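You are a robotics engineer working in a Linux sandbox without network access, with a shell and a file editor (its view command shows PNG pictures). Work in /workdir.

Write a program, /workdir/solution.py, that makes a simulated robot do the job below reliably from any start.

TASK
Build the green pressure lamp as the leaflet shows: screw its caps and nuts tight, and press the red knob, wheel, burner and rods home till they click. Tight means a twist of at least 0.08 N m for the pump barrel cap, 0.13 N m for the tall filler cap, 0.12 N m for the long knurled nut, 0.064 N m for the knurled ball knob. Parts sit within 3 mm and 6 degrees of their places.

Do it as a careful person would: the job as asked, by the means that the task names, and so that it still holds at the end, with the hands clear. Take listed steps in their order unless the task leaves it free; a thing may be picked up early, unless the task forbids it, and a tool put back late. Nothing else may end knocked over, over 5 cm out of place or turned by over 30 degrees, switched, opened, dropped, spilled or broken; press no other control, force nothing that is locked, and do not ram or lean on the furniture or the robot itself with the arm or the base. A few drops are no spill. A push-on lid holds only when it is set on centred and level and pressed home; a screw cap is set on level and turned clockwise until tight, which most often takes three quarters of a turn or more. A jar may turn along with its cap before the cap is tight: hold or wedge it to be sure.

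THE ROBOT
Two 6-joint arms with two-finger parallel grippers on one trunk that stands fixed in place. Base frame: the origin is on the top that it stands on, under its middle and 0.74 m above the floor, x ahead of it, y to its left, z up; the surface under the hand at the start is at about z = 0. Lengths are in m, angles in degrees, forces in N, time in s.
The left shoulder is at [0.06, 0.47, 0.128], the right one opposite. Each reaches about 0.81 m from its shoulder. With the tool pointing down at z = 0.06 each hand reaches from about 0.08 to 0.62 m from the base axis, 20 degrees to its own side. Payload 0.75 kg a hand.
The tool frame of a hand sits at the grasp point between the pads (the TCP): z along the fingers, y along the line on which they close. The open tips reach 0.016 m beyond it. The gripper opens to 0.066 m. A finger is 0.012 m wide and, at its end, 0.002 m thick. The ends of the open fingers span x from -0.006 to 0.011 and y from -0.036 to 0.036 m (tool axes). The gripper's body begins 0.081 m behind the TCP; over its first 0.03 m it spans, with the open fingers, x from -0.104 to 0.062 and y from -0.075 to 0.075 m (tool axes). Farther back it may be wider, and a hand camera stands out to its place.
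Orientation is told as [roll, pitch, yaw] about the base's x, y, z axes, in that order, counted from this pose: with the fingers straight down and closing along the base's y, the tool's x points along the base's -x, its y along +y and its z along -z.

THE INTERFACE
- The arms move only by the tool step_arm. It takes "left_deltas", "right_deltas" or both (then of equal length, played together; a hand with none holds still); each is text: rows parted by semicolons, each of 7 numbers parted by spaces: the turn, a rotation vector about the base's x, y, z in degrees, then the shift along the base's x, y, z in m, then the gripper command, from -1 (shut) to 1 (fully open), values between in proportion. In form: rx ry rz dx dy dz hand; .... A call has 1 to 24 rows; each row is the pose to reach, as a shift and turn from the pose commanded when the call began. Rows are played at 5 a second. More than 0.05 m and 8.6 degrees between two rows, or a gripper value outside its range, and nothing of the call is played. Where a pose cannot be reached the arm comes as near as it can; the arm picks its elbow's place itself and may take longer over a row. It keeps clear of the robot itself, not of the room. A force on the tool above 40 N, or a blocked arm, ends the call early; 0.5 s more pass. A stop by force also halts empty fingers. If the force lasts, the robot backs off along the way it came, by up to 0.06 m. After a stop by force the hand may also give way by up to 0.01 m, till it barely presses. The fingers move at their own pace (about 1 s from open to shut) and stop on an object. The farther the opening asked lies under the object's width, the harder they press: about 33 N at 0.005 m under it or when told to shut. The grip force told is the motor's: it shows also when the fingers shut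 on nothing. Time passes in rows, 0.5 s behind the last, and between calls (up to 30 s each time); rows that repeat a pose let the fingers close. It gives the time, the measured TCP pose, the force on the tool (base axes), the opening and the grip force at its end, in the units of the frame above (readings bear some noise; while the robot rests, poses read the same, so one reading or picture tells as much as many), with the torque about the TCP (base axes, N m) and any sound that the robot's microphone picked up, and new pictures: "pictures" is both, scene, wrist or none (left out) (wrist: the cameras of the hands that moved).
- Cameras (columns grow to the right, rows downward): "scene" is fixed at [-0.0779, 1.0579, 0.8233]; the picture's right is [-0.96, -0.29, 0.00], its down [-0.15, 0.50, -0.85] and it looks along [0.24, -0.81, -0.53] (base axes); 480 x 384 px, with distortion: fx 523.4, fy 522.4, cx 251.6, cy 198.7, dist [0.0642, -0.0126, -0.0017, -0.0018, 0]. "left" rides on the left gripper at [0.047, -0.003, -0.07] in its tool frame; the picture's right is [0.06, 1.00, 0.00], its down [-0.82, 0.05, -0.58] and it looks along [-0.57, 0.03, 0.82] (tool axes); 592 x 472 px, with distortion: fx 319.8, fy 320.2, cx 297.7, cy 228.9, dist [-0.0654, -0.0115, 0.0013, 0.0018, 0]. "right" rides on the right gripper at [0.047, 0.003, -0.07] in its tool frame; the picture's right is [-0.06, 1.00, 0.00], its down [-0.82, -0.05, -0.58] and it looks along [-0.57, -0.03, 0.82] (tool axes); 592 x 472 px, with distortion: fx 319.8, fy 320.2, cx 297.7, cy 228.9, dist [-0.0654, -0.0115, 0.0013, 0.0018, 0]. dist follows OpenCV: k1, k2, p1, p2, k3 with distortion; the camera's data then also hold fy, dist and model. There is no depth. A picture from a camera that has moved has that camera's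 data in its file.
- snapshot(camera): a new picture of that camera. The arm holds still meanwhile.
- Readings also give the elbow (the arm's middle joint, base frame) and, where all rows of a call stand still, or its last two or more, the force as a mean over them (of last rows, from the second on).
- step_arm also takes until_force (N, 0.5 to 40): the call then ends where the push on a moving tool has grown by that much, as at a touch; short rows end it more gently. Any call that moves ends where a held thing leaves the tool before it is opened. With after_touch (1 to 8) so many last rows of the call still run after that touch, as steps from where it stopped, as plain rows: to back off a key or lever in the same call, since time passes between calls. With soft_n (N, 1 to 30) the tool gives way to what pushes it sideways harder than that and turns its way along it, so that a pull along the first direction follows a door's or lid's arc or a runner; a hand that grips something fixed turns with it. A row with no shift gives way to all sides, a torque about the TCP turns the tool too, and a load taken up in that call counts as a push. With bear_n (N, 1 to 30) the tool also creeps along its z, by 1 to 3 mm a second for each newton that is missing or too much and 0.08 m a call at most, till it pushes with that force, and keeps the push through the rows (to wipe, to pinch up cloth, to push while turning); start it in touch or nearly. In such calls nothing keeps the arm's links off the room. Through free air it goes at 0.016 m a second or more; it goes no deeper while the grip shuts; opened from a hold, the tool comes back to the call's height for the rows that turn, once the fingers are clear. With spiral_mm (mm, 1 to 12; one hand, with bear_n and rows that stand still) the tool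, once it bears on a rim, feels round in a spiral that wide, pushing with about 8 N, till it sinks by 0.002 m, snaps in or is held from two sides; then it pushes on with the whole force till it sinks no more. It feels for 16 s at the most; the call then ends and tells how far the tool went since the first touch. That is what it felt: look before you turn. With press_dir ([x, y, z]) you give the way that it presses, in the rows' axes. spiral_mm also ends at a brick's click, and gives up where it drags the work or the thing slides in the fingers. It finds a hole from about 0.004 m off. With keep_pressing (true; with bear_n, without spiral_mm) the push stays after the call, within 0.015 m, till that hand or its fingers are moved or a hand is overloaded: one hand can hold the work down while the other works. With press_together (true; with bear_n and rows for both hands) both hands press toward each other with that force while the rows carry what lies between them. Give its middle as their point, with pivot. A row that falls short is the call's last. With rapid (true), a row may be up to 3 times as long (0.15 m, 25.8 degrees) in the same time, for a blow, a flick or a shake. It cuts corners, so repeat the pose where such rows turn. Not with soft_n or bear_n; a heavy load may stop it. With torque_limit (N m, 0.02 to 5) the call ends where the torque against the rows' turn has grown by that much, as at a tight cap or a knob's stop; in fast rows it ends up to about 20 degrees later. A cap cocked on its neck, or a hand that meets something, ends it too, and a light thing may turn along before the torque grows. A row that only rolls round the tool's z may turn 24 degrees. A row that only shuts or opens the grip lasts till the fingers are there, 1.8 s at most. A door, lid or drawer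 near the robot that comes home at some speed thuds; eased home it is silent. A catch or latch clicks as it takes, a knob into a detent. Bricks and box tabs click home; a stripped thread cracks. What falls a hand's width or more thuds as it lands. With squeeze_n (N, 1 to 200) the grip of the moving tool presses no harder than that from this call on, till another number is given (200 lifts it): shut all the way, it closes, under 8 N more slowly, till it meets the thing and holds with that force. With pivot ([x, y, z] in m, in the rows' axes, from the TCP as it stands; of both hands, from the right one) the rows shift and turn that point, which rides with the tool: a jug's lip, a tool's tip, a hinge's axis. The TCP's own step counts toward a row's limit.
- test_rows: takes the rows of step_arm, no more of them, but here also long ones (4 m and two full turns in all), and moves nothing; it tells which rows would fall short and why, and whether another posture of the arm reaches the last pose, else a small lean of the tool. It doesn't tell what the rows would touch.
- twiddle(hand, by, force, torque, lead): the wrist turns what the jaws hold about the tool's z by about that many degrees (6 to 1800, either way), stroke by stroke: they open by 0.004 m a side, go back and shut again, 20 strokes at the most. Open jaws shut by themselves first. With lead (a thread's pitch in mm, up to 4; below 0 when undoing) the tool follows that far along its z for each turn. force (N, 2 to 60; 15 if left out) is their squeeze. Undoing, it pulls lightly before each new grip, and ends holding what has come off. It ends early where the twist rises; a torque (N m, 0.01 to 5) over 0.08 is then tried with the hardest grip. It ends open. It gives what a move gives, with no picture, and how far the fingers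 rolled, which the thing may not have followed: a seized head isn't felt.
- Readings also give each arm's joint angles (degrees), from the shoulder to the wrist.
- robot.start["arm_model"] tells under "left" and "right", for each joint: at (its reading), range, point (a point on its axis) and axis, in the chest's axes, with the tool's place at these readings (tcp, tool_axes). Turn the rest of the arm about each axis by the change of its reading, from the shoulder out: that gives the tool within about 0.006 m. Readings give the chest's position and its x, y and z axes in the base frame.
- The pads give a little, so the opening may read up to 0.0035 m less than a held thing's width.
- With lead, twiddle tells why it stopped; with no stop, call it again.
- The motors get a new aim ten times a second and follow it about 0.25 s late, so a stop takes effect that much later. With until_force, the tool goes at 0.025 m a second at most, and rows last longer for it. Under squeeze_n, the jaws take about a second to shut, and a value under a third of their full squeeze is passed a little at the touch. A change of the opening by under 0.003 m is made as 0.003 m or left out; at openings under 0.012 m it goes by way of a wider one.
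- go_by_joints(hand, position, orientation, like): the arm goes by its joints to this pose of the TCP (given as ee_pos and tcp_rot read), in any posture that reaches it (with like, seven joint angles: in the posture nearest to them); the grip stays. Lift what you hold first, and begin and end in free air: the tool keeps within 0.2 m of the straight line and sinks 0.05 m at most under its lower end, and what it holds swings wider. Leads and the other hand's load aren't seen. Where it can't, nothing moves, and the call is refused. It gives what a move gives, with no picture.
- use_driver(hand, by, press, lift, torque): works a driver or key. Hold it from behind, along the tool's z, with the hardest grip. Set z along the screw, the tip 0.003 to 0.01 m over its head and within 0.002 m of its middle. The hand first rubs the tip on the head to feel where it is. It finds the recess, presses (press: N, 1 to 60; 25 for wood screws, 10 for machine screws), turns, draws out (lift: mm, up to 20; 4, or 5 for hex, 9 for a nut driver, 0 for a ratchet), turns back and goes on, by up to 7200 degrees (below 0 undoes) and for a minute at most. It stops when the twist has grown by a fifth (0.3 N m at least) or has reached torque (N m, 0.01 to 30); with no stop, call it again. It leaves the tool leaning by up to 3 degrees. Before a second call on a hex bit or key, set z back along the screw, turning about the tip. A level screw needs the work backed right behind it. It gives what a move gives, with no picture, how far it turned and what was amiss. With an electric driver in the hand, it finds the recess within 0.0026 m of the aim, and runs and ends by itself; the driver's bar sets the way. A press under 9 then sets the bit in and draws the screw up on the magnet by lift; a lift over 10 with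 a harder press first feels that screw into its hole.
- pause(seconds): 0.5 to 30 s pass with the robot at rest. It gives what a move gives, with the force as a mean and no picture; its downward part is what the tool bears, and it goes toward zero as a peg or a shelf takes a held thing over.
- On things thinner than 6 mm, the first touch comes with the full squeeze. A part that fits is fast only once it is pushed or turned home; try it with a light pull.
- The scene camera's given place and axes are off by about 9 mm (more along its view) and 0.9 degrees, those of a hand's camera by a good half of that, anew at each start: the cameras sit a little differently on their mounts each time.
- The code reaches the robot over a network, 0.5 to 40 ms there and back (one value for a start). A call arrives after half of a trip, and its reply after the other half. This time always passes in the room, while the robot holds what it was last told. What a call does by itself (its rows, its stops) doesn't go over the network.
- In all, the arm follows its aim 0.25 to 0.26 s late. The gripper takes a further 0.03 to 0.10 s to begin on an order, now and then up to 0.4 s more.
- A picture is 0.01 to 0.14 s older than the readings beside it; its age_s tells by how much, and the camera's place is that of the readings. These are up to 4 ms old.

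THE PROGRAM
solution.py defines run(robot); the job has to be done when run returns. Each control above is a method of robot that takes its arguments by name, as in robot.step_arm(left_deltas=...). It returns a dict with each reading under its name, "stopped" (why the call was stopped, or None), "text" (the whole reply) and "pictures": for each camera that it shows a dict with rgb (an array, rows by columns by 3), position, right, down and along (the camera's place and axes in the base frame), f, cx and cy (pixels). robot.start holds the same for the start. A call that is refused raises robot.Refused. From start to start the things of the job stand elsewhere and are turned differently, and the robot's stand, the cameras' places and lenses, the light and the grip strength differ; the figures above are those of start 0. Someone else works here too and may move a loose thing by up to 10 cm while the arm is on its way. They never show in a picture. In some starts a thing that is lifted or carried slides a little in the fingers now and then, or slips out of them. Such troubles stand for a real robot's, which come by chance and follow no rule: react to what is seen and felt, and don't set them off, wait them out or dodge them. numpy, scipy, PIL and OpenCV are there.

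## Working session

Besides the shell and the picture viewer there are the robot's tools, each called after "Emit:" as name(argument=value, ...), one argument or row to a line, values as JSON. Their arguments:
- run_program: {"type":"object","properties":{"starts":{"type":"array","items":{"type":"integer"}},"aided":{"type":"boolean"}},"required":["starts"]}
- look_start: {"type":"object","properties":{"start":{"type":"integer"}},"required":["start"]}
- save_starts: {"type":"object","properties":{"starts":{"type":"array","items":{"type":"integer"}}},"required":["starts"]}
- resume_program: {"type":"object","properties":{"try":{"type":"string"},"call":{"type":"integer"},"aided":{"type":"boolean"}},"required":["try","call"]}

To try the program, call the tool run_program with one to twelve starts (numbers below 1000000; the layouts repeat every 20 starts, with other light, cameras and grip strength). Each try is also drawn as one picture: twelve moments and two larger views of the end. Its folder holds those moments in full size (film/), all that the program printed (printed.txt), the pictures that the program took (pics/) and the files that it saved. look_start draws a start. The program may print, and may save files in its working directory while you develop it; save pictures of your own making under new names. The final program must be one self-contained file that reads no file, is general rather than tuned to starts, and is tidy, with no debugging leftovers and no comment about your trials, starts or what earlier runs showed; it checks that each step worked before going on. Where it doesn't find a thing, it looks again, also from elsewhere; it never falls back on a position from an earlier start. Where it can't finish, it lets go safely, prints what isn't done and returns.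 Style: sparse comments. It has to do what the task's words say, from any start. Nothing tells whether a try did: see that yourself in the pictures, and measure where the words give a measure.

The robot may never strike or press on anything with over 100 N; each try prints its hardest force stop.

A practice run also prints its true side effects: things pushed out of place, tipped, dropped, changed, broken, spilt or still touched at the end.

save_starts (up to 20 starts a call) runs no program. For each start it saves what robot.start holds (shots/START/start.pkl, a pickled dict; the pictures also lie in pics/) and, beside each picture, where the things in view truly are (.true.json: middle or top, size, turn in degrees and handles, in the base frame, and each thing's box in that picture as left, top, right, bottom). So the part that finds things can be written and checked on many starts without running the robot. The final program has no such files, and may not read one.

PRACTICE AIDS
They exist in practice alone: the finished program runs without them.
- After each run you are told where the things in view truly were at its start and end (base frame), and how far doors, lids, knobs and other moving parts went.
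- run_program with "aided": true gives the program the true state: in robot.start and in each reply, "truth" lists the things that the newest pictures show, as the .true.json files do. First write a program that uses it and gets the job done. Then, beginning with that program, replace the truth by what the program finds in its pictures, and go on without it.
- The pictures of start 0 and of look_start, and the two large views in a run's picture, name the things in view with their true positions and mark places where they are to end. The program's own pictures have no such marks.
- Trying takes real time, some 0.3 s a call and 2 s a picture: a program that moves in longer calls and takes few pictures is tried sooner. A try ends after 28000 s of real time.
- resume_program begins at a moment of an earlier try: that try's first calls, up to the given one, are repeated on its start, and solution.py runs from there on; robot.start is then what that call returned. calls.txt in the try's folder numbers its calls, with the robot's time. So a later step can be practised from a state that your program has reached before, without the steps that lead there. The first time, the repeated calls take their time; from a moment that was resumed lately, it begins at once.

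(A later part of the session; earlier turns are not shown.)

Emit:
run_program(
  starts=[65,67,68,70,71,72,73,74,75,77,82,83],
  aided=true,
)

```text
start 65: the program ran to its end; ended at 2442 s after 2631 calls; force stops 0; side effects: none; picture: runs/017_start65/film.png
truly, at the start (base frame, m): leather-cupped plunger middle [0.3, -0.345, 0.045], turned -90.0 degrees; fuel strainer middle [0.312, -0.43, 0.023], turned 78.0 degrees; perforated collar middle [0.255, 0.125, 0.035], turned -90.0 degrees; burner plate middle [0.42, 0.145, 0.029], turned -90.0 degrees; brass heat baffle middle [0.255, 0.232, 0.027], turned -90.0 degrees; straight generator middle [0.3, -0.285, 0.057], turned -90.0 degrees; clean glass globe middle [0.457, -0.1, 0.062], turned 100.0 degrees; frame top ring middle [0.42, 0.3, 0.027], turned -90.0 degrees; green enamel hood middle [0.461, -0.369, 0.039], turned 62.0 degrees; pump barrel cap middle [0.218, -0.362, 0.019], turned -145.0 degrees; red pump knob middle [0.266, -0.354, 0.02], turned -35.0 degrees; tall filler cap middle [0.225, -0.262, 0.023], turned -90.0 degrees; black valve handwheel middle [0.225, -0.415, 0.019], turned -90.0 degrees; long knurled nut middle [0.125, -0.139, 0.011], turned 122.0 degrees; twin-mantle burner middle [0.331, -0.164, 0.032], turned 54.0 degrees; frame rod middle [0.215, 0.31, 0.059], turned -90.0 degrees
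truly, at the end (base frame, m): perforated collar middle [0.314, -0.031, 0.099], turned -12.0 degrees; burner plate middle [0.314, -0.031, 0.128], turned -101.0 degrees; brass heat baffle middle [0.313, -0.031, 0.13], turned -103.0 degrees; clean glass globe middle [0.315, -0.03, 0.175], turned -179.0 degrees; frame top ring middle [0.313, -0.031, 0.215], turned 170.0 degrees; green enamel hood middle [0.314, -0.03, 0.244], turned 50.0 degrees; pump barrel cap middle [0.3, -0.087, 0.087], turned 128.0 degrees; red pump knob middle [0.3, -0.087, 0.106], turned -139.0 degrees; tall filler cap middle [0.326, 0.026, 0.092], turned -171.0 degrees; black valve handwheel middle [0.257, -0.018, 0.095], turned -146.0 degrees; long knurled nut middle [0.287, -0.024, 0.142], turned 170.0 degrees; twin-mantle burner middle [0.301, -0.024, 0.204], turned -117.0 degrees; frame rod middle [0.281, 0.019, 0.172], turned -42.0 degrees; frame rod middle [0.363, 0.002, 0.172], turned -42.0 degrees; frame rod middle [0.264, -0.064, 0.172], turned 44.0 degrees; frame rod middle [0.347, -0.08, 0.172], turned -61.0 degrees

start 67: the program ran to its end; ended at 2350 s after 2478 calls; force stops 0; side effects: none; picture: runs/017_start67/film.png
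truly, at the start (base frame, m): leather-cupped plunger middle [0.3, -0.395, 0.045], turned -90.0 degrees; fuel strainer middle [0.268, -0.303, 0.023], turned 150.0 degrees; perforated collar middle [0.184, 0.071, 0.035], turned 162.0 degrees; burner plate middle [0.42, 0.095, 0.029], turned -90.0 degrees; brass heat baffle middle [0.255, 0.182, 0.027], turned -90.0 degrees; straight generator middle [0.3, -0.335, 0.057], turned -90.0 degrees; clean glass globe middle [0.456, -0.154, 0.062], turned 176.0 degrees; frame top ring middle [0.42, 0.25, 0.027], turned -90.0 degrees; green enamel hood middle [0.42, -0.405, 0.039], turned -90.0 degrees; pump barrel cap middle [0.257, -0.368, 0.019], turned -110.0 degrees; red pump knob middle [0.225, -0.414, 0.02], turned -90.0 degrees; tall filler cap middle [0.225, -0.312, 0.023], turned -90.0 degrees; black valve handwheel middle [0.225, -0.465, 0.019], turned -90.0 degrees; long knurled nut middle [0.123, -0.217, 0.011], turned 88.0 degrees; twin-mantle burner middle [0.3, -0.226, 0.033], turned 109.0 degrees; frame rod middle [0.215, 0.26, 0.059], turned -90.0 degrees
truly, at the end (base frame, m): perforated collar middle [0.304, -0.08, 0.099], turned 144.0 degrees; burner plate middle [0.304, -0.081, 0.128], turned -89.0 degrees; brass heat baffle middle [0.304, -0.08, 0.13], turned -89.0 degrees; clean glass globe middle [0.305, -0.081, 0.175], turned 137.0 degrees; frame top ring middle [0.304, -0.082, 0.215], turned 91.0 degrees; green enamel hood middle [0.305, -0.08, 0.244], turned -104.0 degrees; pump barrel cap middle [0.305, -0.138, 0.087], turned -169.0 degrees; red pump knob middle [0.305, -0.138, 0.106], turned -164.0 degrees; tall filler cap middle [0.303, -0.022, 0.092], turned 170.0 degrees; black valve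 handwheel middle [0.246, -0.081, 0.095], turned -76.0 degrees; long knurled nut middle [0.277, -0.08, 0.142], turned -173.0 degrees; twin-mantle burner middle [0.291, -0.08, 0.204], turned -91.0 degrees; frame rod middle [0.261, -0.04, 0.172], turned -59.0 degrees; frame rod middle [0.345, -0.037, 0.172], turned -28.0 degrees; frame rod middle [0.263, -0.124, 0.172], turned -44.0 degrees; frame rod middle [0.347, -0.122, 0.172], turned -3.0 degrees

start 68: the program ran to its end; ended at 2344 s after 2410 calls; force stops 0; side effects: none; picture: runs/017_start68/film.png
truly, at the start (base frame, m): leather-cupped plunger middle [0.3, -0.345, 0.045], turned -90.0 degrees; fuel strainer middle [0.275, -0.421, 0.023], turned 33.0 degrees; perforated collar middle [0.255, 0.125, 0.035], turned -90.0 degrees; burner plate middle [0.42, 0.145, 0.029], turned -90.0 degrees; brass heat baffle middle [0.255, 0.232, 0.027], turned -90.0 degrees; straight generator middle [0.3, -0.285, 0.057], turned -90.0 degrees; clean glass globe middle [0.412, -0.188, 0.062], turned 102.0 degrees; frame top ring middle [0.42, 0.3, 0.027], turned -90.0 degrees; green enamel hood middle [0.445, -0.379, 0.039], turned -155.0 degrees; pump barrel cap middle [0.264, -0.362, 0.019], turned 2.0 degrees; red pump knob middle [0.244, -0.313, 0.02], turned 135.0 degrees; tall filler cap middle [0.225, -0.262, 0.023], turned -90.0 degrees; black valve handwheel middle [0.225, -0.415, 0.019], turned -90.0 degrees; long knurled nut middle [0.196, -0.208, 0.022], turned -170.0 degrees; twin-mantle burner middle [0.292, -0.2, 0.094], turned -90.0 degrees; frame rod middle [0.215, 0.31, 0.059], turned -90.0 degrees
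truly, at the end (base frame, m): perforated collar middle [0.314, -0.025, 0.099], turned -22.0 degrees; burner plate middle [0.313, -0.025, 0.128], turned -98.0 degrees; brass heat baffle middle [0.313, -0.025, 0.13], turned -99.0 degrees; clean glass globe middle [0.313, -0.025, 0.175], turned 41.0 degrees; frame top ring middle [0.314, -0.025, 0.215], turned 82.0 degrees; green enamel hood middle [0.313, -0.025, 0.244], turned -171.0 degrees; pump barrel cap middle [0.305, -0.082, 0.087], turned -96.0 degrees; red pump knob middle [0.306, -0.082, 0.106], turned 49.0 degrees; tall filler cap middle [0.321, 0.033, 0.092], turned -109.0 degrees; black valve handwheel middle [0.256, -0.017, 0.095], turned -73.0 degrees; long knurled nut middle [0.286, -0.021, 0.142], turned -25.0 degrees; twin-mantle burner middle [0.3, -0.022, 0.204], turned -100.0 degrees; frame rod middle [0.277, 0.022, 0.172], turned -19.0 degrees; frame rod middle [0.36, 0.011, 0.172], turned -35.0 degrees; frame rod middle [0.266, -0.061, 0.172], turned -8.0 degrees; frame rod middle [0.349, -0.072, 0.172], turned -87.0 degrees
nut: the nut is not where it was
nut: no grasp serves for the nut

start 70: the program ran to its end; ended at 2466 s after 2633 calls; force stops 0; side effects: none; picture: runs/017_start70/film.png
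truly, at the start (base frame, m): leather-cupped plunger middle [0.3, -0.345, 0.045], turned -90.0 degrees; fuel strainer middle [0.268, -0.391, 0.023], turned 115.0 degrees; perforated collar middle [0.265, 0.135, 0.035], turned -179.0 degrees; burner plate middle [0.42, 0.145, 0.029], turned -90.0 degrees; brass heat baffle middle [0.255, 0.232, 0.027], turned -90.0 degrees; straight generator middle [0.3, -0.285, 0.057], turned -90.0 degrees; clean glass globe middle [0.456, -0.151, 0.062], turned -84.0 degrees; frame top ring middle [0.42, 0.3, 0.027], turned -90.0 degrees; green enamel hood middle [0.404, -0.409, 0.039], turned 96.0 degrees; pump barrel cap middle [0.225, -0.313, 0.019], turned -90.0 degrees; red pump knob middle [0.225, -0.364, 0.02], turned -90.0 degrees; tall filler cap middle [0.405, -0.286, 0.023], turned -43.0 degrees; black valve handwheel middle [0.225, -0.415, 0.019], turned -90.0 degrees; long knurled nut middle [0.147, -0.199, 0.011], turned -26.0 degrees; twin-mantle burner middle [0.264, -0.196, 0.032], turned -158.0 degrees; frame rod middle [0.215, 0.31, 0.059], turned -90.0 degrees
truly, at the end (base frame, m): perforated collar middle [0.311, -0.025, 0.099], turned -97.0 degrees; burner plate middle [0.312, -0.026, 0.128], turned -84.0 degrees; brass heat baffle middle [0.312, -0.026, 0.13], turned -86.0 degrees; straight generator middle [0.285, -0.028, 0.169], turned -131.0 degrees; clean glass globe middle [0.312, -0.025, 0.175], turned -120.0 degrees; frame top ring middle [0.311, -0.026, 0.215], turned 95.0 degrees; green enamel hood middle [0.312, -0.027, 0.244], turned -111.0 degrees; pump barrel cap middle [0.317, -0.083, 0.087], turned 150.0 degrees; red pump knob middle [0.317, -0.083, 0.106], turned -129.0 degrees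; black valve handwheel middle [0.254, -0.031, 0.095], turned -145.0 degrees; long knurled nut middle [0.285, -0.028, 0.142], turned -68.0 degrees; twin-mantle burner middle [0.298, -0.027, 0.204], turned -86.0 degrees; frame rod middle [0.266, 0.012, 0.172], turned -54.0 degrees; frame rod middle [0.349, 0.02, 0.172], turned -23.0 degrees; frame rod middle [0.274, -0.072, 0.172], turned 36.0 degrees; frame rod middle [0.358, -0.063, 0.172], turned -40.0 degrees
ball: the ball is not tight

start 71: the program ran to its end; ended at 2506 s after 2628 calls; force stops 3, the hardest at 42 N; side effects: none; picture: runs/017_start71/film.png
truly, at the start (base frame, m): leather-cupped plunger middle [0.3, -0.345, 0.045], turned -90.0 degrees; fuel strainer middle [0.325, -0.42, 0.023], turned 14.0 degrees; perforated collar middle [0.255, 0.125, 0.035], turned -90.0 degrees; burner plate middle [0.42, 0.145, 0.029], turned -90.0 degrees; brass heat baffle middle [0.255, 0.232, 0.027], turned -90.0 degrees; straight generator middle [0.3, -0.285, 0.057], turned -90.0 degrees; clean glass globe middle [0.415, -0.222, 0.062], turned 180.0 degrees; frame top ring middle [0.42, 0.3, 0.027], turned -90.0 degrees; green enamel hood middle [0.455, -0.375, 0.039], turned -31.0 degrees; pump barrel cap middle [0.259, -0.308, 0.019], turned -18.0 degrees; red pump knob middle [0.337, -0.343, 0.02], turned -20.0 degrees; tall filler cap middle [0.225, -0.262, 0.023], turned -90.0 degrees; black valve handwheel middle [0.209, -0.428, 0.019], turned -123.0 degrees; long knurled nut middle [0.102, -0.231, 0.01], turned -24.0 degrees; twin-mantle burner middle [0.292, -0.2, 0.094], turned -90.0 degrees; frame rod middle [0.314, 0.355, 0.059], turned -90.0 degrees
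truly, at the end (base frame, m): perforated collar middle [0.312, -0.027, 0.099], turned -25.0 degrees; burner plate middle [0.312, -0.027, 0.128], turned -101.0 degrees; brass heat baffle middle [0.312, -0.026, 0.13], turned -102.0 degrees; straight generator middle [0.286, -0.021, 0.169], turned -145.0 degrees; clean glass globe middle [0.312, -0.025, 0.175], turned 98.0 degrees; frame top ring middle [0.312, -0.027, 0.215], turned 79.0 degrees; green enamel hood middle [0.312, -0.025, 0.244], turned -42.0 degrees; pump barrel cap middle [0.301, -0.083, 0.087], turned 62.0 degrees; red pump knob middle [0.301, -0.083, 0.106], turned -61.0 degrees; tall filler cap middle [0.323, 0.031, 0.092], turned -36.0 degrees; black valve handwheel middle [0.255, -0.015, 0.095], turned -163.0 degrees; long knurled nut middle [0.285, -0.021, 0.142], turned 127.0 degrees; twin-mantle burner middle [0.299, -0.023, 0.205], turned -104.0 degrees; frame rod middle [0.279, 0.023, 0.172], turned -42.0 degrees; frame rod middle [0.362, 0.006, 0.172], turned -25.0 degrees; frame rod middle [0.262, -0.059, 0.172], turned -10.0 degrees
nut: no grasp serves for the nut
rod 1: the rod 1 is not between the fingers
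rod 3: the rod 3 is not between the fingers
ball: the ball is not tight
ball: what the ball is screwed to has come loose
ball: the ball does not click
ball: the ball does not click
ball: the ball does not click
ball: the ball does not click

start 72: the program ran to its end; ended at 2405 s after 2496 calls; force stops 0; side effects: none; picture: runs/017_start72/film.png
truly, at the start (base frame, m): leather-cupped plunger middle [0.3, -0.345, 0.045], turned -90.0 degrees; fuel strainer middle [0.284, -0.38, 0.023], turned -129.0 degrees; perforated collar middle [0.298, 0.119, 0.035], turned 86.0 degrees; burner plate middle [0.42, 0.145, 0.029], turned -90.0 degrees; brass heat baffle middle [0.255, 0.232, 0.027], turned -90.0 degrees; straight generator middle [0.3, -0.285, 0.057], turned -90.0 degrees; clean glass globe middle [0.433, -0.218, 0.062], turned -78.0 degrees; frame top ring middle [0.42, 0.3, 0.027], turned -90.0 degrees; green enamel hood middle [0.413, -0.389, 0.039], turned 127.0 degrees; pump barrel cap middle [0.225, -0.313, 0.019], turned -90.0 degrees; red pump knob middle [0.265, -0.295, 0.02], turned -99.0 degrees; tall filler cap middle [0.225, -0.262, 0.023], turned -90.0 degrees; black valve handwheel middle [0.211, -0.394, 0.019], turned -6.0 degrees; long knurled nut middle [0.181, -0.124, 0.022], turned 69.0 degrees; twin-mantle burner middle [0.288, -0.18, 0.032], turned 103.0 degrees; frame rod middle [0.215, 0.31, 0.059], turned -90.0 degrees
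truly, at the end (base frame, m): perforated collar middle [0.309, -0.029, 0.099], turned 158.0 degrees; burner plate middle [0.309, -0.028, 0.128], turned -93.0 degrees; brass heat baffle middle [0.308, -0.028, 0.13], turned -93.0 degrees; straight generator middle [0.281, -0.026, 0.169], turned -123.0 degrees; clean glass globe middle [0.308, -0.029, 0.175], turned -17.0 degrees; frame top ring middle [0.307, -0.028, 0.215], turned 87.0 degrees; green enamel hood middle [0.308, -0.029, 0.244], turned 108.0 degrees; pump barrel cap middle [0.305, -0.086, 0.087], turned -126.0 degrees; red pump knob middle [0.305, -0.086, 0.106], turned 44.0 degrees; tall filler cap middle [0.312, 0.03, 0.092], turned 156.0 degrees; black valve handwheel middle [0.25, -0.025, 0.095], turned -10.0 degrees; long knurled nut middle [0.281, -0.026, 0.142], turned -113.0 degrees; twin-mantle burner middle [0.295, -0.027, 0.204], turned -93.0 degrees; frame rod middle [0.269, 0.016, 0.172], turned -22.0 degrees; frame rod middle [0.353, 0.011, 0.172], turned -19.0 degrees; frame rod middle [0.265, -0.068, 0.172], turned -4.0 degrees
ball: the ball is not tight
ball: the ball is not tight

start 73: the program ran to its end; ended at 2933 s after 2962 calls; force stops 0; side effects: none; picture: runs/017_start73/film.png
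truly, at the start (base frame, m): leather-cupped plunger middle [0.35, -0.345, 0.045], turned -90.0 degrees; fuel strainer middle [0.35, -0.405, 0.025], turned -90.0 degrees; perforated collar middle [0.268, 0.134, 0.035], turned 80.0 degrees; burner plate middle [0.47, 0.145, 0.029], turned -90.0 degrees; brass heat baffle middle [0.305, 0.232, 0.027], turned -90.0 degrees; straight generator middle [0.35, -0.285, 0.057], turned -90.0 degrees; clean glass globe middle [0.48, -0.2, 0.062], turned -90.0 degrees; frame top ring middle [0.47, 0.3, 0.027], turned -90.0 degrees; green enamel hood middle [0.484, -0.366, 0.039], turned -9.0 degrees; pump barrel cap middle [0.275, -0.313, 0.019], turned -90.0 degrees; red pump knob middle [0.382, -0.274, 0.02], turned 33.0 degrees; tall filler cap middle [0.275, -0.262, 0.023], turned -90.0 degrees; black valve handwheel middle [0.293, -0.419, 0.019], turned -109.0 degrees; long knurled nut middle [0.203, -0.16, 0.01], turned -175.0 degrees; twin-mantle burner middle [0.319, -0.188, 0.032], turned 124.0 degrees; frame rod middle [0.265, 0.31, 0.059], turned -90.0 degrees
truly, at the end (base frame, m): perforated collar middle [0.36, -0.029, 0.099], turned 140.0 degrees; burner plate middle [0.36, -0.027, 0.128], turned -89.0 degrees; brass heat baffle middle [0.36, -0.028, 0.13], turned -89.0 degrees; straight generator middle [0.333, -0.028, 0.169], turned -164.0 degrees; clean glass globe middle [0.36, -0.028, 0.175], turned -22.0 degrees; frame top ring middle [0.359, -0.029, 0.215], turned -179.0 degrees; green enamel hood middle [0.36, -0.028, 0.244], turned -45.0 degrees; pump barrel cap middle [0.361, -0.086, 0.087], turned -133.0 degrees; red pump knob middle [0.361, -0.086, 0.106], turned -72.0 degrees; tall filler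 cap middle [0.358, 0.03, 0.092], turned -68.0 degrees; black valve handwheel middle [0.302, -0.029, 0.095], turned 161.0 degrees; long knurled nut middle [0.333, -0.028, 0.142], turned 119.0 degrees; twin-mantle burner middle [0.346, -0.028, 0.204], turned -88.0 degrees; frame rod middle [0.317, 0.014, 0.172], turned -30.0 degrees; frame rod middle [0.401, 0.016, 0.172], turned -28.0 degrees; frame rod middle [0.319, -0.07, 0.172], turned 44.0 degrees
filler cap: the filler cap is not where it was
ball: the ball is not tight
ball: the ball is not tight
ball: the ball is not tight
ball: the ball is not tight
ball: the ball is not tight

start 74: the program ran to its end; ended at 1928 s after 1886 calls; force stops 0; side effects: none; picture: runs/017_start74/film.png
truly, at the start (base frame, m): leather-cupped plunger middle [0.35, -0.395, 0.045], turned -90.0 degrees; fuel strainer middle [0.35, -0.455, 0.025], turned -90.0 degrees; perforated collar middle [0.293, 0.068, 0.035], turned -162.0 degrees; burner plate middle [0.47, 0.095, 0.029], turned -90.0 degrees; brass heat baffle middle [0.305, 0.182, 0.027], turned -90.0 degrees; straight generator middle [0.35, -0.335, 0.057], turned -90.0 degrees; clean glass globe middle [0.502, -0.273, 0.062], turned 149.0 degrees; frame top ring middle [0.47, 0.25, 0.027], turned -90.0 degrees; green enamel hood middle [0.451, -0.436, 0.039], turned 171.0 degrees; pump barrel cap middle [0.275, -0.363, 0.019], turned -90.0 degrees; red pump knob middle [0.356, -0.305, 0.02], turned 75.0 degrees; tall filler cap middle [0.275, -0.312, 0.023], turned -90.0 degrees; black valve handwheel middle [0.297, -0.462, 0.019], turned 28.0 degrees; long knurled nut middle [0.191, -0.27, 0.011], turned 119.0 degrees; twin-mantle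 burner middle [0.319, -0.229, 0.032], turned 106.0 degrees; frame rod middle [0.265, 0.26, 0.059], turned -90.0 degrees
truly, at the end (base frame, m): perforated collar middle [0.362, -0.093, 0.105], turned -169.0 degrees; burner plate middle [0.364, -0.091, 0.135], turned -81.0 degrees; brass heat baffle middle [0.364, -0.091, 0.136], turned -80.0 degrees; straight generator middle [0.339, -0.092, 0.177], turned -161.0 degrees; clean glass globe middle [0.502, -0.273, 0.062], turned 149.0 degrees; frame top ring middle [0.47, 0.25, 0.027], turned -90.0 degrees; green enamel hood middle [0.451, -0.436, 0.039], turned 171.0 degrees; pump barrel cap middle [0.372, -0.15, 0.097], turned 131.0 degrees; red pump knob middle [0.373, -0.149, 0.116], turned -114.0 degrees; tall filler cap middle [0.353, -0.036, 0.094], turned -151.0 degrees; black valve handwheel middle [0.305, -0.102, 0.104], turned 67.0 degrees; long knurled nut middle [0.338, -0.094, 0.15], turned -136.0 degrees; twin-mantle burner middle [0.354, -0.087, 0.211], turned -82.0 degrees; frame rod middle [0.265, 0.26, 0.059], turned -90.0 degrees; frame rod middle [0.391, 0.047, 0.016], turned -144.0 degrees; frame rod middle [0.331, -0.136, 0.183], turned 54.0 degrees
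baffle: the left arm was stopped
rod 3: the rod 3 is not between the fingers
rod 3: the rod 3 is not between the fingers
rod 3: the rod 3 is not where it was
rod 3: the rod 3 is not between the fingers
rod 3: the rod 3 is not where it was
rod 3: no grasp serves for the rod 3

start 75: the program ran to its end; ended at 2507 s after 2556 calls; force stops 0; side effects: none; picture: runs/017_start75/film.png
truly, at the start (base frame, m): leather-cupped plunger middle [0.3, -0.345, 0.045], turned -90.0 degrees; fuel strainer middle [0.264, -0.409, 0.023], turned -114.0 degrees; perforated collar middle [0.255, 0.125, 0.035], turned -90.0 degrees; burner plate middle [0.42, 0.145, 0.029], turned -90.0 degrees; brass heat baffle middle [0.255, 0.232, 0.027], turned -90.0 degrees; straight generator middle [0.3, -0.285, 0.057], turned -90.0 degrees; clean glass globe middle [0.43, -0.2, 0.062], turned -90.0 degrees; frame top ring middle [0.42, 0.3, 0.027], turned -90.0 degrees; green enamel hood middle [0.42, -0.396, 0.039], turned 166.0 degrees; pump barrel cap middle [0.338, -0.269, 0.019], turned -97.0 degrees; red pump knob middle [0.225, -0.364, 0.02], turned -90.0 degrees; tall filler cap middle [0.225, -0.262, 0.023], turned -90.0 degrees; black valve handwheel middle [0.226, -0.326, 0.019], turned 91.0 degrees; long knurled nut middle [0.141, -0.238, 0.011], turned 171.0 degrees; twin-mantle burner middle [0.292, -0.2, 0.094], turned -90.0 degrees; frame rod middle [0.215, 0.31, 0.059], turned -90.0 degrees
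truly, at the end (base frame, m): perforated collar middle [0.303, -0.03, 0.099], turned -17.0 degrees; burner plate middle [0.304, -0.03, 0.128], turned -94.0 degrees; brass heat baffle middle [0.304, -0.03, 0.13], turned -95.0 degrees; clean glass globe middle [0.304, -0.031, 0.175], turned -133.0 degrees; frame top ring middle [0.304, -0.03, 0.215], turned 87.0 degrees; green enamel hood middle [0.303, -0.031, 0.244], turned 148.0 degrees; pump barrel cap middle [0.3, -0.088, 0.087], turned 166.0 degrees; red pump knob middle [0.3, -0.088, 0.106], turned 144.0 degrees; tall filler cap middle [0.308, 0.028, 0.092], turned -118.0 degrees; black valve handwheel middle [0.246, -0.026, 0.095], turned 68.0 degrees; long knurled nut middle [0.277, -0.028, 0.142], turned -91.0 degrees; twin-mantle burner middle [0.291, -0.029, 0.204], turned -96.0 degrees; frame rod middle [0.265, 0.015, 0.172], turned -17.0 degrees; frame rod middle [0.349, 0.009, 0.172], turned -17.0 degrees; frame rod middle [0.259, -0.069, 0.172], turned 40.0 degrees; frame rod middle [0.343, -0.075, 0.172], turned 7.0 degrees
filler cap: the filler cap is not where it was
nut: the right arm finds no clear way
rod 3: the rod 3 is not between the fingers

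start 77: the program ran to its end; ended at 993 s after 1032 calls; force stops 0; side effects: none; picture: runs/017_start77/film.png
truly, at the start (base frame, m): leather-cupped plunger middle [0.3, -0.345, 0.045], turned -90.0 degrees; fuel strainer middle [0.336, -0.322, 0.023], turned -35.0 degrees; perforated collar middle [0.288, 0.131, 0.035], turned 83.0 degrees; burner plate middle [0.42, 0.145, 0.029], turned -90.0 degrees; brass heat baffle middle [0.255, 0.232, 0.027], turned -90.0 degrees; straight generator middle [0.3, -0.285, 0.057], turned -90.0 degrees; clean glass globe middle [0.43, -0.2, 0.062], turned -90.0 degrees; frame top ring middle [0.42, 0.3, 0.027], turned -90.0 degrees; green enamel hood middle [0.461, -0.371, 0.039], turned 43.0 degrees; pump barrel cap middle [0.225, -0.313, 0.019], turned -90.0 degrees; red pump knob middle [0.225, -0.364, 0.02], turned -90.0 degrees; tall filler cap middle [0.225, -0.262, 0.023], turned -90.0 degrees; black valve handwheel middle [0.244, -0.415, 0.019], turned 99.0 degrees; long knurled nut middle [0.158, -0.291, 0.011], turned 135.0 degrees; twin-mantle burner middle [0.292, -0.2, 0.094], turned -90.0 degrees; frame rod middle [0.215, 0.31, 0.059], turned -90.0 degrees
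truly, at the end (base frame, m): perforated collar middle [0.314, -0.035, 0.099], turned 158.0 degrees; burner plate middle [0.313, -0.035, 0.128], turned -102.0 degrees; brass heat baffle middle [0.313, -0.035, 0.13], turned -103.0 degrees; straight generator middle [0.287, -0.029, 0.169], turned -133.0 degrees; clean glass globe middle [0.43, -0.2, 0.062], turned -90.0 degrees; frame top ring middle [0.42, 0.3, 0.027], turned -90.0 degrees; green enamel hood middle [0.461, -0.371, 0.039], turned 43.0 degrees; pump barrel cap middle [0.301, -0.092, 0.087], turned -119.0 degrees; red pump knob middle [0.301, -0.092, 0.106], turned -145.0 degrees; tall filler cap middle [0.325, 0.022, 0.092], turned -99.0 degrees; black valve handwheel middle [0.256, -0.022, 0.095], turned 101.0 degrees; long knurled nut middle [0.158, -0.291, 0.011], turned 135.0 degrees; twin-mantle burner middle [0.292, -0.2, 0.094], turned -90.0 degrees; frame rod middle [0.215, 0.31, 0.059], turned -90.0 degrees; frame rod middle [0.248, 0.355, 0.059], turned -90.0 degrees; frame rod middle [0.281, 0.31, 0.059], turned -90.0 degrees
nut: the right arm was stopped
nut: the right arm was stopped
nut: the fingers do not get round the nut
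nut: the fingers do not get round the nut
nut: the fingers do not get round the nut
nut: the fingers do not get round the nut

start 82: the program ran to its end; ended at 2502 s after 2643 calls; force stops 0; side effects: none; picture: runs/017_start82/film.png
truly, at the start (base frame, m): leather-cupped plunger middle [0.35, -0.345, 0.045], turned -90.0 degrees; fuel strainer middle [0.372, -0.381, 0.023], turned 123.0 degrees; perforated collar middle [0.305, 0.125, 0.035], turned -90.0 degrees; burner plate middle [0.47, 0.145, 0.029], turned -90.0 degrees; brass heat baffle middle [0.305, 0.232, 0.027], turned -90.0 degrees; straight generator middle [0.35, -0.285, 0.057], turned -90.0 degrees; clean glass globe middle [0.48, -0.2, 0.062], turned -90.0 degrees; frame top ring middle [0.47, 0.3, 0.027], turned -90.0 degrees; green enamel hood middle [0.52, -0.361, 0.039], turned -81.0 degrees; pump barrel cap middle [0.407, -0.287, 0.019], turned -80.0 degrees; red pump knob middle [0.275, -0.364, 0.02], turned -90.0 degrees; tall filler cap middle [0.289, -0.268, 0.023], turned -95.0 degrees; black valve handwheel middle [0.275, -0.415, 0.019], turned -90.0 degrees; long knurled nut middle [0.193, -0.188, 0.011], turned 12.0 degrees; twin-mantle burner middle [0.317, -0.148, 0.032], turned 88.0 degrees; frame rod middle [0.265, 0.31, 0.059], turned -90.0 degrees
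truly, at the end (base frame, m): perforated collar middle [0.353, -0.03, 0.099], turned -21.0 degrees; burner plate middle [0.353, -0.03, 0.128], turned -98.0 degrees; brass heat baffle middle [0.352, -0.03, 0.13], turned -99.0 degrees; straight generator middle [0.326, -0.026, 0.169], turned -127.0 degrees; clean glass globe middle [0.353, -0.03, 0.175], turned -21.0 degrees; frame top ring middle [0.353, -0.029, 0.215], turned 171.0 degrees; green enamel hood middle [0.353, -0.029, 0.244], turned -88.0 degrees; pump barrel cap middle [0.345, -0.087, 0.087], turned -57.0 degrees; red pump knob middle [0.345, -0.087, 0.106], turned 112.0 degrees; tall filler cap middle [0.361, 0.028, 0.092], turned 5.0 degrees; black valve handwheel middle [0.295, -0.022, 0.095], turned 67.0 degrees; long knurled nut middle [0.326, -0.026, 0.142], turned -116.0 degrees; twin-mantle burner middle [0.34, -0.028, 0.204], turned -97.0 degrees; frame rod middle [0.317, 0.018, 0.172], turned -23.0 degrees; frame rod middle [0.4, 0.006, 0.172], turned -36.0 degrees; frame rod middle [0.305, -0.065, 0.172], turned 8.0 degrees
ball: the ball is not tight
ball: the ball is not tight
ball: the ball is not tight

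start 83: the program ran to its end; ended at 2544 s after 2652 calls; force stops 0; side effects: none; picture: runs/017_start83/film.png
truly, at the start (base frame, m): leather-cupped plunger middle [0.3, -0.345, 0.045], turned -90.0 degrees; fuel strainer middle [0.342, -0.364, 0.023], turned 93.0 degrees; perforated collar middle [0.227, 0.125, 0.035], turned 1.0 degrees; burner plate middle [0.42, 0.145, 0.029], turned -90.0 degrees; straight generator middle [0.3, -0.285, 0.057], turned -90.0 degrees; clean glass globe middle [0.461, -0.076, 0.062], turned 14.0 degrees; frame top ring middle [0.42, 0.3, 0.027], turned -90.0 degrees; green enamel hood middle [0.459, -0.369, 0.039], turned 20.0 degrees; pump barrel cap middle [0.225, -0.313, 0.019], turned -90.0 degrees; red pump knob middle [0.225, -0.364, 0.02], turned -90.0 degrees; tall filler cap middle [0.225, -0.262, 0.023], turned -90.0 degrees; black valve handwheel middle [0.247, -0.415, 0.019], turned 28.0 degrees; long knurled nut middle [0.127, -0.26, 0.011], turned 41.0 degrees; twin-mantle burner middle [0.29, -0.166, 0.032], turned 67.0 degrees; frame rod middle [0.248, 0.355, 0.059], turned -90.0 degrees; frame rod middle [0.281, 0.31, 0.059], turned -90.0 degrees
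truly, at the end (base frame, m): perforated collar middle [0.307, -0.024, 0.105], turned 67.0 degrees; burner plate middle [0.306, -0.024, 0.134], turned -100.0 degrees; brass heat baffle middle [0.305, -0.024, 0.136], turned -101.0 degrees; clean glass globe middle [0.301, -0.024, 0.18], turned -31.0 degrees; frame top ring middle [0.3, -0.024, 0.22], turned 81.0 degrees; green enamel hood middle [0.296, -0.024, 0.25], turned -3.0 degrees; pump barrel cap middle [0.3, -0.081, 0.092], turned -143.0 degrees; red pump knob middle [0.299, -0.081, 0.111], turned 100.0 degrees; tall filler cap middle [0.318, 0.033, 0.098], turned 175.0 degrees; black valve handwheel middle [0.252, -0.014, 0.096], turned 62.0 degrees; long knurled nut middle [0.278, -0.019, 0.146], turned -107.0 degrees; twin-mantle burner middle [0.287, -0.022, 0.209], turned -99.0 degrees; frame rod middle [0.268, 0.024, 0.175], turned -26.0 degrees; frame rod middle [0.351, 0.01, 0.181], turned -28.0 degrees; frame rod middle [0.337, -0.073, 0.18], turned 6.0 degrees; knurled ball knob middle [0.294, -0.024, 0.289], turned 110.0 degrees
rod 1: the rod 1 is not between the fingers
ball: the ball is not tight
```

```bash
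cd /workdir/runs; for s in 017_*; do echo "== $s"; grep "TROUBLE\|RESULT.*False\|left the tool\|POPTEST\|PULL\|ADVANCE\|heard: pop\|thud\|END\|Error" $s/out.txt | cut -c1-130 | sed 's/  */ /g' | awk '!/PULL/{print} /PULL/{l=$0} END{if(l)print l}'; done
```

```text
== 017_start65
2601/2402 POPTEST [('leather-cupped plunger', [0.3, -0.086, 0.073], -171.0, 0), ('fuel strainer', [0.315, 0.029, 0.088], -151.0, 0
2631/2442 END wall 3433 cpu 228
2624/2431 PULL 6 [ -0.3 0.2 -12.2] 7.4 []
== 017_start67
2478/2350 END wall 3415 cpu 209
== 017_start68
859/853 TROUBLE the nut is not where it was 
876/879 TROUBLE no grasp serves for the nut 
2376/2301 POPTEST [('leather-cupped plunger', [0.295, -0.088, 0.073], -174.0, 0), ('fuel strainer', [0.311, 0.027, 0.088], -91.0, 
2410/2344 END wall 3233 cpu 218
2403/2332 PULL 16 [ 0.4 -0.4 -18.3] 7.5 []
== 017_start70
2367/2192 TROUBLE the ball is not tight 
2633/2466 END wall 3467 cpu 252
== 017_start71
892/868 TROUBLE no grasp serves for the nut 
1397/1365 TROUBLE the rod 1 is not between the fingers 
1604/1578 TROUBLE the rod 3 is not between the fingers 
2327/2226 TROUBLE the ball is not tight 
2464/2358 >> step_arm None heard: pop
2469/2363 TROUBLE what the ball is screwed to has come loose 
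2508/2397 TROUBLE the ball does not click 
2550/2432 TROUBLE the ball does not click 
2588/2465 TROUBLE the ball does not click 
2622/2493 TROUBLE the ball does not click 
2624/2498 RESULT ball False 581s (-0.7 -0.5 263.3|1.9 0.7 -45.5) ['pop']
2628/2506 END wall 3506 cpu 260
== 017_start72
1955/1914 TROUBLE the ball is not tight 
2134/2086 TROUBLE the ball is not tight 
2496/2405 END wall 3361 cpu 257
== 017_start73
464/469 TROUBLE the filler cap is not where it was 
2134/2126 TROUBLE the ball is not tight 
2307/2287 TROUBLE the ball is not tight 
2431/2401 TROUBLE the ball is not tight 
2561/2524 TROUBLE the ball is not tight 
2709/2665 TROUBLE the ball is not tight 
2927/2887 >> step_arm stopped in row 1 (right hand): the held thing left the tool; the commanded pose is now the measured one s
2962/2933 END wall 4114 cpu 318
== 017_start74
790/762 >> step_arm stopped in row 7 (left hand): the held thing left the tool; the commanded pose is now the measured one stop
790/762 TROUBLE the left arm was stopped 
1659/1595 TROUBLE the rod 3 is not between the fingers 
1690/1632 TROUBLE the rod 3 is not between the fingers 
1701/1647 TROUBLE the rod 3 is not where it was 
1783/1737 >> step_arm None heard: thud
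1805/1758 TROUBLE the rod 3 is not between the fingers 
1815/1768 TROUBLE the rod 3 is not where it was 
1879/1913 TROUBLE no grasp serves for the rod 3 
1881/1916 RESULT rod 3 False 390s (57.8 88.2 17.0|-43.1 -82.0 -43.3) []
1886/1928 END wall 2459 cpu 219
== 017_start75
472/466 TROUBLE the filler cap is not where it was 
994/967 TROUBLE the right arm finds no clear way 
1552/1550 TROUBLE the rod 3 is not between the fingers 
2556/2507 END wall 3478 cpu 232
== 017_start77
897/834 TROUBLE the right arm was stopped 
919/860 TROUBLE the right arm was stopped 
945/889 TROUBLE the fingers do not get round the nut 
979/923 TROUBLE the fingers do not get round the nut 
1001/948 TROUBLE the fingers do not get round the nut 
1025/981 TROUBLE the fingers do not get round the nut 
1028/984 RESULT nut False 180s (-162.5 -250.9 9.4|99.4 -40.7 102.5) []
1032/993 END wall 1333 cpu 95
== 017_start82
2026/1934 TROUBLE the ball is not tight 
2310/2190 TROUBLE the ball is not tight 
2490/2355 TROUBLE the ball is not tight 
2643/2502 END wall 3557 cpu 288
== 017_start83
1364/1336 TROUBLE the rod 1 is not between the fingers 
2351/2243 TROUBLE the ball is not tight 
2622/2509 POPTEST [('leather-cupped plunger', [0.306, -0.084, 0.073], 175.0, 0), ('fuel strainer', [0.318, 0.031, 0.088], -123.0, 
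2652/2544 END wall 3633 cpu 270
2645/2532 PULL 14 [ -1.8 -3.5 -19.9] 12.9 []
```

```bash
cd /workdir/runs; R=017 /tmp/seg 73 "ball" | grep "stroke\|hold\|TROUB" | cut -c1-150 | sed 's/  */ /g' | awk 'NR<6 || NR%3==0 || /True|TROUB|hold/' | head -70
```

```text
2000/2002 hold left cost 14.9 lean 40 turn 195 angle 30 [-60.25 21.48 54.88 4.87 66.66 -16.34]
2000/2002 hold right cost 11.8 lean 28 turn 195 angle 30 [ 57.11 17.07 57.79 -2.67 74.81 -14.19]
2027/2025 stroke False borne 0.13 (-0.5 0.2 265.7|0.4 2.1 -60.7) tank (-0.0 3.3 12.3|0.0 0.1 1.0) []
2043/2040 stroke False borne 0.02 (-0.4 0.5 265.5|0.5 1.5 -60.5) tank (-0.1 3.2 12.3|0.0 0.1 1.0) []
2054/2050 stroke False borne 0.01 (-0.3 0.6 265.5|0.5 1.2 -60.5) tank (-0.1 2.9 12.3|0.0 0.1 1.3) []
2065/2059 stroke False borne 0.02 (-0.3 0.6 265.4|0.6 1.1 -60.5) tank (0.1 2.8 12.3|0.0 0.1 1.0) []
2116/2108 stroke False borne 0.00 (-0.3 0.5 265.3|0.3 0.6 -60.6) tank (0.6 1.9 12.3|0.0 0.1 0.6) []
2131/2121 stroke True borne 0.10 (-0.3 0.6 265.2|0.1 0.7 -60.6) tank (0.6 1.8 12.3|0.0 0.1 0.4) []
2134/2126 TROUBLE the ball is not tight 
2136/2130 hold left cost 14.8 lean 40 turn 195 angle 30 [-59.99 20.55 57. 4.02 64.38 -16. ]
2136/2130 hold right cost 12.8 lean 28 turn 202 angle 45 [ 57.53 17.7 56.61 -3.7 76.38 -21.24]
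2173/2162 stroke False borne 0.03 (-0.3 0.6 265.0|0.6 1.1 -60.5) tank (0.6 2.0 12.3|0.0 0.1 0.8) []
2215/2199 stroke False borne 0.02 (-0.2 0.7 264.5|1.3 1.1 -60.5) tank (0.6 2.1 12.3|0.0 0.1 0.9) []
2267/2246 stroke False borne 0.09 (-0.4 0.6 264.1|2.0 0.7 -60.6) tank (0.6 2.3 12.3|0.0 0.1 0.9) []
2304/2281 stroke True borne 0.15 (-0.5 1.2 263.8|2.4 0.1 -60.6) tank (-0.0 -0.3 12.3|0.0 0.1 1.8) []
2307/2287 TROUBLE the ball is not tight 
2309/2292 hold left cost 15.1 lean 40 turn 195 angle 30 [-60.9 20.82 56.54 6.39 65.06 -16.85]
2309/2292 hold right cost 12.4 lean 32 turn 195 angle 30 [ 57.76 12.49 66.57 -4.27 65.9 -13.71]
2332/2311 stroke False borne 0.03 (-0.9 1.2 263.8|2.3 0.1 -60.6) tank (0.1 -0.4 12.3|0.0 0.1 2.5) []
2372/2346 stroke False borne 0.00 (-0.8 1.2 263.4|2.6 -0.3 -60.6) tank (-0.6 0.3 12.3|0.0 0.1 3.2) []
2413/2384 stroke False borne 0.03 (-0.6 1.2 263.2|2.9 -0.8 -60.5) tank (-0.8 0.5 12.2|0.0 0.1 3.0) []
2428/2396 stroke True borne 0.11 (-0.6 1.2 263.1|2.8 -0.7 -60.5) tank (-0.8 0.6 12.2|0.0 0.1 2.9) []
2431/2401 TROUBLE the ball is not tight 
2433/2406 hold left cost 16.9 lean 40 turn 195 angle 30 [-61.15 21.16 56.08 7.05 65.27 -17.12]
2433/2406 hold right cost 12.9 lean 28 turn 195 angle 30 [ 57.94 15.34 61.16 -4.78 72.09 -13.31]
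2477/2447 stroke False borne 0.03 (-0.8 1.2 262.9|2.1 -0.2 -60.2) tank (-0.1 0.7 12.2|0.0 0.1 1.2) []
2523/2486 stroke False borne 0.12 (-1.0 1.2 262.6|1.6 -0.1 -60.2) tank (0.2 0.5 12.2|0.0 0.1 0.8) []
2558/2519 stroke True borne 0.17 (-1.0 1.2 262.5|1.7 -0.1 -60.1) tank (0.4 0.3 12.2|0.0 0.1 0.8) []
2561/2524 TROUBLE the ball is not tight 
2563/2528 hold left cost 16.6 lean 40 turn 195 angle 30 [-60.64 20.55 57.54 5.55 63.74 -16.69]
2563/2528 hold right cost 12.8 lean 28 turn 195 angle 38 [ 57.81 16.37 59.36 -4.5 74.04 -13.42]
2587/2546 stroke False borne 0.03 (-0.9 1.2 262.4|1.8 0.1 -60.2) tank (0.4 0.3 12.2|0.0 0.1 0.3) []
2630/2586 stroke False borne 0.11 (-0.9 1.2 262.1|2.3 -0.3 -60.3) tank (0.3 -0.0 12.2|0.0 0.1 0.7) []
2689/2643 stroke False borne 0.09 (-0.7 1.2 261.7|2.7 -0.5 -60.3) tank (0.0 -0.0 12.2|0.0 0.1 0.5) []
2706/2660 stroke True borne 0.14 (-0.7 1.2 261.6|2.8 -0.6 -60.3) tank (0.0 -0.0 12.2|0.0 0.1 0.3) []
2709/2665 TROUBLE the ball is not tight 
2711/2670 hold left cost 17.6 lean 40 turn 195 angle 30 [-60.96 20.79 57.23 6.42 64.05 -17.07]
2711/2670 hold right cost 12.8 lean 24 turn 202 angle 45 [ 57.88 19.21 54.12 -4.56 79.76 -20.86]
2744/2698 stroke False borne 0.02 (-0.7 1.2 261.4|2.2 0.3 -60.4) tank (-0.2 0.1 12.2|0.0 0.1 -0.5) []
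2777/2725 stroke False borne 0.03 (-0.5 1.2 261.0|2.5 -0.1 -60.4) tank (-0.1 0.0 12.2|0.0 0.1 -0.8) []
2807/2757 stroke False borne 0.03 (-0.4 1.2 260.6|2.6 -0.4 -60.4) tank (-0.2 -0.3 12.2|0.0 0.1 -1.2) []
2849/2800 stroke False borne 0.04 (-0.2 1.2 260.3|2.4 -0.3 -60.4) tank (-0.2 -0.1 12.2|0.0 0.1 -1.6) []
2895/2851 stroke False borne 0.07 (-0.2 1.2 259.8|2.4 -0.1 -60.3) tank (-0.2 0.5 12.2|0.0 0.1 -1.0) []
2941/2902 stroke False borne 0.03 (0.0 0.9 259.5|2.7 -0.4 -60.5) tank (-0.4 1.9 12.2|0.0 0.1 -0.8) []
2955/2918 stroke True borne 0.21 (0.1 0.8 259.4|2.7 -0.4 -60.4) tank (-0.5 2.1 12.2|0.0 0.1 -0.2) []
```

```bash
cd /workdir/runs; R=017 /tmp/seg 73 "ball" | grep "turn \|stroke\|gripped\|at grasp" | grep -v "hold\|plan" | cut -c1-130 | sed 's/  */ /g' | head -72
```

```text
1962/1973 at grasp (1.6 -0.2 2.4|-0.0 0.2 0.1)
1963/1974 gripped opening 23.6 [ 1.7 -2.7 6.1]
2016/2016 at grasp (1.1 0.5 1.2|-0.8 0.1 -0.2)
2018/2018 gripped opening 23.8 [4.5 6. 2.2]
2019/2020 turn True 30.0 29.2 [ 0.72 1.58 284.54] [-4.2 -5.2 -6.4] twist 0.11 lag 0.99 op 24.0 []
2020/2020 turn True 31.5 31.1 [ 0.54 1.74 284.52] [-1.8 -1.6 -4.4] twist 0.12 lag 0.61 op 24.0 []
2021/2021 turn True 33.0 32.5 [ -0.23 1.06 284.85] [-4.6 -7.7 -7.7] twist 0.08 lag 0.69 op 24.1 []
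2022/2022 turn True 34.5 34.1 [ 0.16 0.84 284.94] [-4.5 -7.3 -7.2] twist 0.11 lag 0.57 op 24.1 []
2023/2023 turn True 36.0 35.2 [ 0.28 0.61 284.66] [-2.8 -3.6 -4.9] twist 0.14 lag 0.95 op 24.1 []
2027/2025 stroke False borne 0.13 (-0.5 0.2 265.7|0.4 2.1 -60.7) tank (-0.0 3.3 12.3|0.0 0.1 1.0) []
2028/2029 turn True 0.0 -0.1 [ 1.82 0.17 283.44] [1.6 3. 1.7] twist -0.07 lag -0.68 op 31.3 []
2033/2034 gripped opening 24.8 [2.2 5.9 7.1]
2034/2035 turn True 1.5 1.1 [ 0.22 3.9 292.06] [1.7 4.7 3.6] twist 0.00 lag 0.33 op 24.8 []
2035/2035 turn True 3.0 2.6 [ 0.19 3.81 292.15] [-1.4 -0.8 0.5] twist 0.02 lag 0.37 op 24.8 []
2036/2036 turn True 4.5 3.9 [ 0.24 3.74 292.31] [0.6 3.7 1.8] twist -0.03 lag 0.55 op 24.6 []
2037/2037 turn True 6.0 5.8 [ 0.24 3.72 292.26] [0.4 3.9 2.5] twist -0.04 lag 0.13 op 24.6 []
2038/2038 turn True 7.5 7.0 [ 0.23 3.63 292.34] [-1.5 -1.3 0.5] twist -0.03 lag 0.46 op 24.6 []
2039/2039 turn True 30.0 29.3 [ 0.69 3.31 292.41] [-0.1 0. -0.2] twist 0.06 lag 0.67 op 25.0 []
2043/2040 stroke False borne 0.02 (-0.4 0.5 265.5|0.5 1.5 -60.5) tank (-0.1 3.2 12.3|0.0 0.1 1.0) []
2044/2042 turn True 0.0 -0.3 [ 2.08 2.54 293.09] [-0.7 -0.6 -1.6] twist -0.06 lag -0.48 op 31.0 []
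2049/2046 gripped opening 24.3 [1.1 0.9 0.2]
2050/2048 turn True 30.0 29.3 [ 0.72 3.54 293.44] [ 0. -0.9 -0.5] twist 0.03 lag 0.66 op 24.1 []
2054/2050 stroke False borne 0.01 (-0.3 0.6 265.5|0.5 1.2 -60.5) tank (-0.1 2.9 12.3|0.0 0.1 1.3) []
2055/2051 turn True 0.0 -0.7 [ 2.33 2.63 293.68] [0.2 0.8 0.4] twist -0.05 lag -0.05 op 31.2 []
2060/2056 gripped opening 24.6 [-1.3 -2.4 -0.9]
2061/2057 turn True 30.0 29.3 [ 0.18 2.44 291.56] [0.7 4.4 5.2] twist 0.04 lag 0.72 op 24.9 []
2065/2059 stroke False borne 0.02 (-0.3 0.6 265.4|0.6 1.1 -60.5) tank (0.1 2.8 12.3|0.0 0.1 1.0) []
2066/2060 turn True 0.0 -0.3 [ 2.68 2.14 291.55] [3.5 4.9 2.7] twist -0.04 lag -0.52 op 30.7 []
2071/2065 gripped opening 25.0 [2.2 5.2 3.8]
2072/2066 turn True 30.0 29.4 [ -0.2 2.32 290.01] [-3.7 -3.2 -5.5] twist 0.09 lag 0.59 op 24.4 []
2073/2067 turn True 31.5 30.9 [ 0.07 2.65 289.93] [2.4 5.7 6.6] twist 0.04 lag 0.55 op 24.6 []
2074/2068 turn True 33.0 32.1 [ -0.31 2.26 289.94] [-4.5 -3.6 -9.2] twist 0.05 lag 0.84 op 24.6 []
2075/2068 turn True 34.5 33.8 [ -0.21 2.55 290.02] [0.1 2.8 2.8] twist 0.07 lag 0.65 op 24.6 []
2076/2069 turn True 36.0 35.0 [ 0.04 2.79 290.16] [3.1 5.8 6.1] twist 0.10 lag 0.94 op 24.8 []
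2080/2071 stroke False borne 0.08 (-0.2 0.6 265.4|0.8 0.7 -60.5) tank (-0.1 2.6 12.3|0.0 0.1 1.1) []
2081/2075 turn True 0.0 -0.7 [ 0.6 1.44 290.26] [-2.4 -4. -4.4] twist -0.07 lag -0.33 op 30.7 []
2086/2080 gripped opening 24.4 [-0.4 2.7 1.3]
2087/2082 turn True 1.5 1.2 [ 0.39 3.58 291.84] [-2.1 -0.3 0. ] twist -0.04 lag 0.38 op 24.3 []
2088/2083 turn True 3.0 2.9 [ 0.37 3.45 292.03] [-2.3 -1.6 0.6] twist 0.01 lag 0.14 op 24.1 []
2089/2084 turn True 4.5 4.0 [ 0.46 3.34 291.99] [-1. 1.3 0. ] twist -0.06 lag 0.56 op 24.1 []
2090/2084 turn True 6.0 5.6 [ 0.55 3.27 292. ] [-2.6 -1. -0.1] twist 0.00 lag 0.50 op 24.1 []
2091/2085 turn True 7.5 7.1 [ 0.56 3.17 292. ] [-1.8 -0.2 -0.1] twist 0.03 lag 0.46 op 24.0 []
2092/2086 turn True 30.0 29.5 [ 0.73 2.59 292.68] [-1.1 1.2 0.4] twist 0.11 lag 0.56 op 24.4 []
2093/2087 turn True 31.5 30.9 [ 0.68 2.47 292.76] [-1.2 -0.8 -0.1] twist 0.06 lag 0.67 op 24.6 []
2094/2088 turn True 33.0 32.4 [ 0.67 2.52 292.81] [-1.4 -1.3 -0.8] twist 0.09 lag 0.70 op 24.8 []
2095/2089 turn True 34.5 33.8 [ 0.77 2.42 292.8 ] [-1.9 -0.9 -0.5] twist 0.09 lag 0.76 op 24.8 []
2096/2089 turn True 36.0 35.3 [ 0.86 2.41 292.89] [-1.7 -0.4 -0.2] twist 0.12 lag 0.76 op 24.8 []
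2100/2091 stroke False borne 0.11 (-0.3 0.6 265.4|0.6 0.6 -60.5) tank (0.1 2.5 12.3|0.0 0.1 1.1) []
2101/2095 turn True 0.0 -0.7 [ 2.34 1.79 292.65] [2.8 3.9 2.9] twist -0.02 lag -0.03 op 30.9 []
2106/2099 gripped opening 25.2 [ 2.2 4. -0.4]
2107/2100 turn True 1.5 1.4 [ 0.79 4.22 289.23] [1.6 2.5 0.9] twist -0.07 lag 0.08 op 25.0 []
2108/2102 turn True 3.0 3.0 [ 0.53 3.38 289.19] [-3.4 -2.7 -6.8] twist -0.07 lag -0.02 op 25.0 []
2109/2103 turn True 4.5 4.5 [ 0.01 1.99 289.96] [-4.1 -4.5 -9.7] twist -0.12 lag -0.01 op 25.0 []
2110/2104 turn True 6.0 5.8 [ 1.04 2.73 290.62] [-3.2 -3.7 -6. ] twist -0.03 lag 0.20 op 24.8 []
2111/2105 turn True 7.5 7.5 [ 1.01 2.45 290.82] [-2.7 -2.7 -6.7] twist -0.09 lag -0.01 op 24.6 []
2112/2106 turn True 30.0 29.2 [ 1.61 2.21 291.26] [-2.2 -2.8 -2.7] twist 0.06 lag 0.78 op 25.0 []
2116/2108 stroke False borne 0.00 (-0.3 0.5 265.3|0.3 0.6 -60.6) tank (0.6 1.9 12.3|0.0 0.1 0.6) []
2117/2110 turn True 0.0 -0.3 [ 2.08 2.22 291.26] [3.3 5.4 4. ] twist -0.06 lag -0.52 op 31.0 []
2122/2114 gripped opening 24.6 [-0.8 2.5 -0.4]
2123/2115 turn True 30.0 29.2 [ 0.6 2.01 290.53] [0.8 3.1 2.2] twist 0.08 lag 0.67 op 24.3 []
2124/2117 turn True 31.5 30.9 [ 0.6 1.95 290.53] [2.3 7. 5.2] twist 0.09 lag 0.47 op 24.4 []
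2125/2117 turn True 33.0 32.5 [ 0.6 1.93 290.5 ] [1.9 5.5 3.3] twist 0.07 lag 0.37 op 24.4 []
2126/2118 turn True 34.5 33.2 [ 0.57 1.88 290.48] [3.4 7.4 5.1] twist 0.13 lag 1.15 op 24.4 []
2127/2119 turn True 36.0 34.9 [ 0.37 1.79 290.38] [2.8 6.6 5.1] twist 0.07 lag 0.95 op 24.6 []
2131/2121 stroke True borne 0.10 (-0.3 0.6 265.2|0.1 0.7 -60.6) tank (0.6 1.8 12.3|0.0 0.1 0.4) []
2152/2145 at grasp (1.7 -0.6 1.8|-0.0 0.1 0.0)
2154/2147 gripped opening 24.8 [1.6 3.8 4.9]
2155/2148 turn True 45.0 44.3 [ 0.17 1.93 289.9 ] [-0.4 1.1 0.4] twist 0.07 lag 0.96 op 25.0 []
2156/2149 turn True 46.5 46.1 [ 0.16 1.84 289.98] [-3.6 -4.6 -2.1] twist 0.05 lag 0.66 op 25.0 []
2157/2150 turn True 48.0 47.5 [ 0.23 1.86 290. ] [ 0.2 2.2 -0.5] twist 0.04 lag 0.76 op 25.2 []
2158/2151 turn True 49.5 48.7 [ 0.24 1.95 290. ] [-1.6 -0.4 0. ] twist 0.07 lag 1.03 op 25.2 []
2159/2152 turn True 51.0 50.5 [ 0.25 1.98 289.9 ] [-1.2 -2.2 0.2] twist 0.06 lag 0.72 op 25.3 []
```

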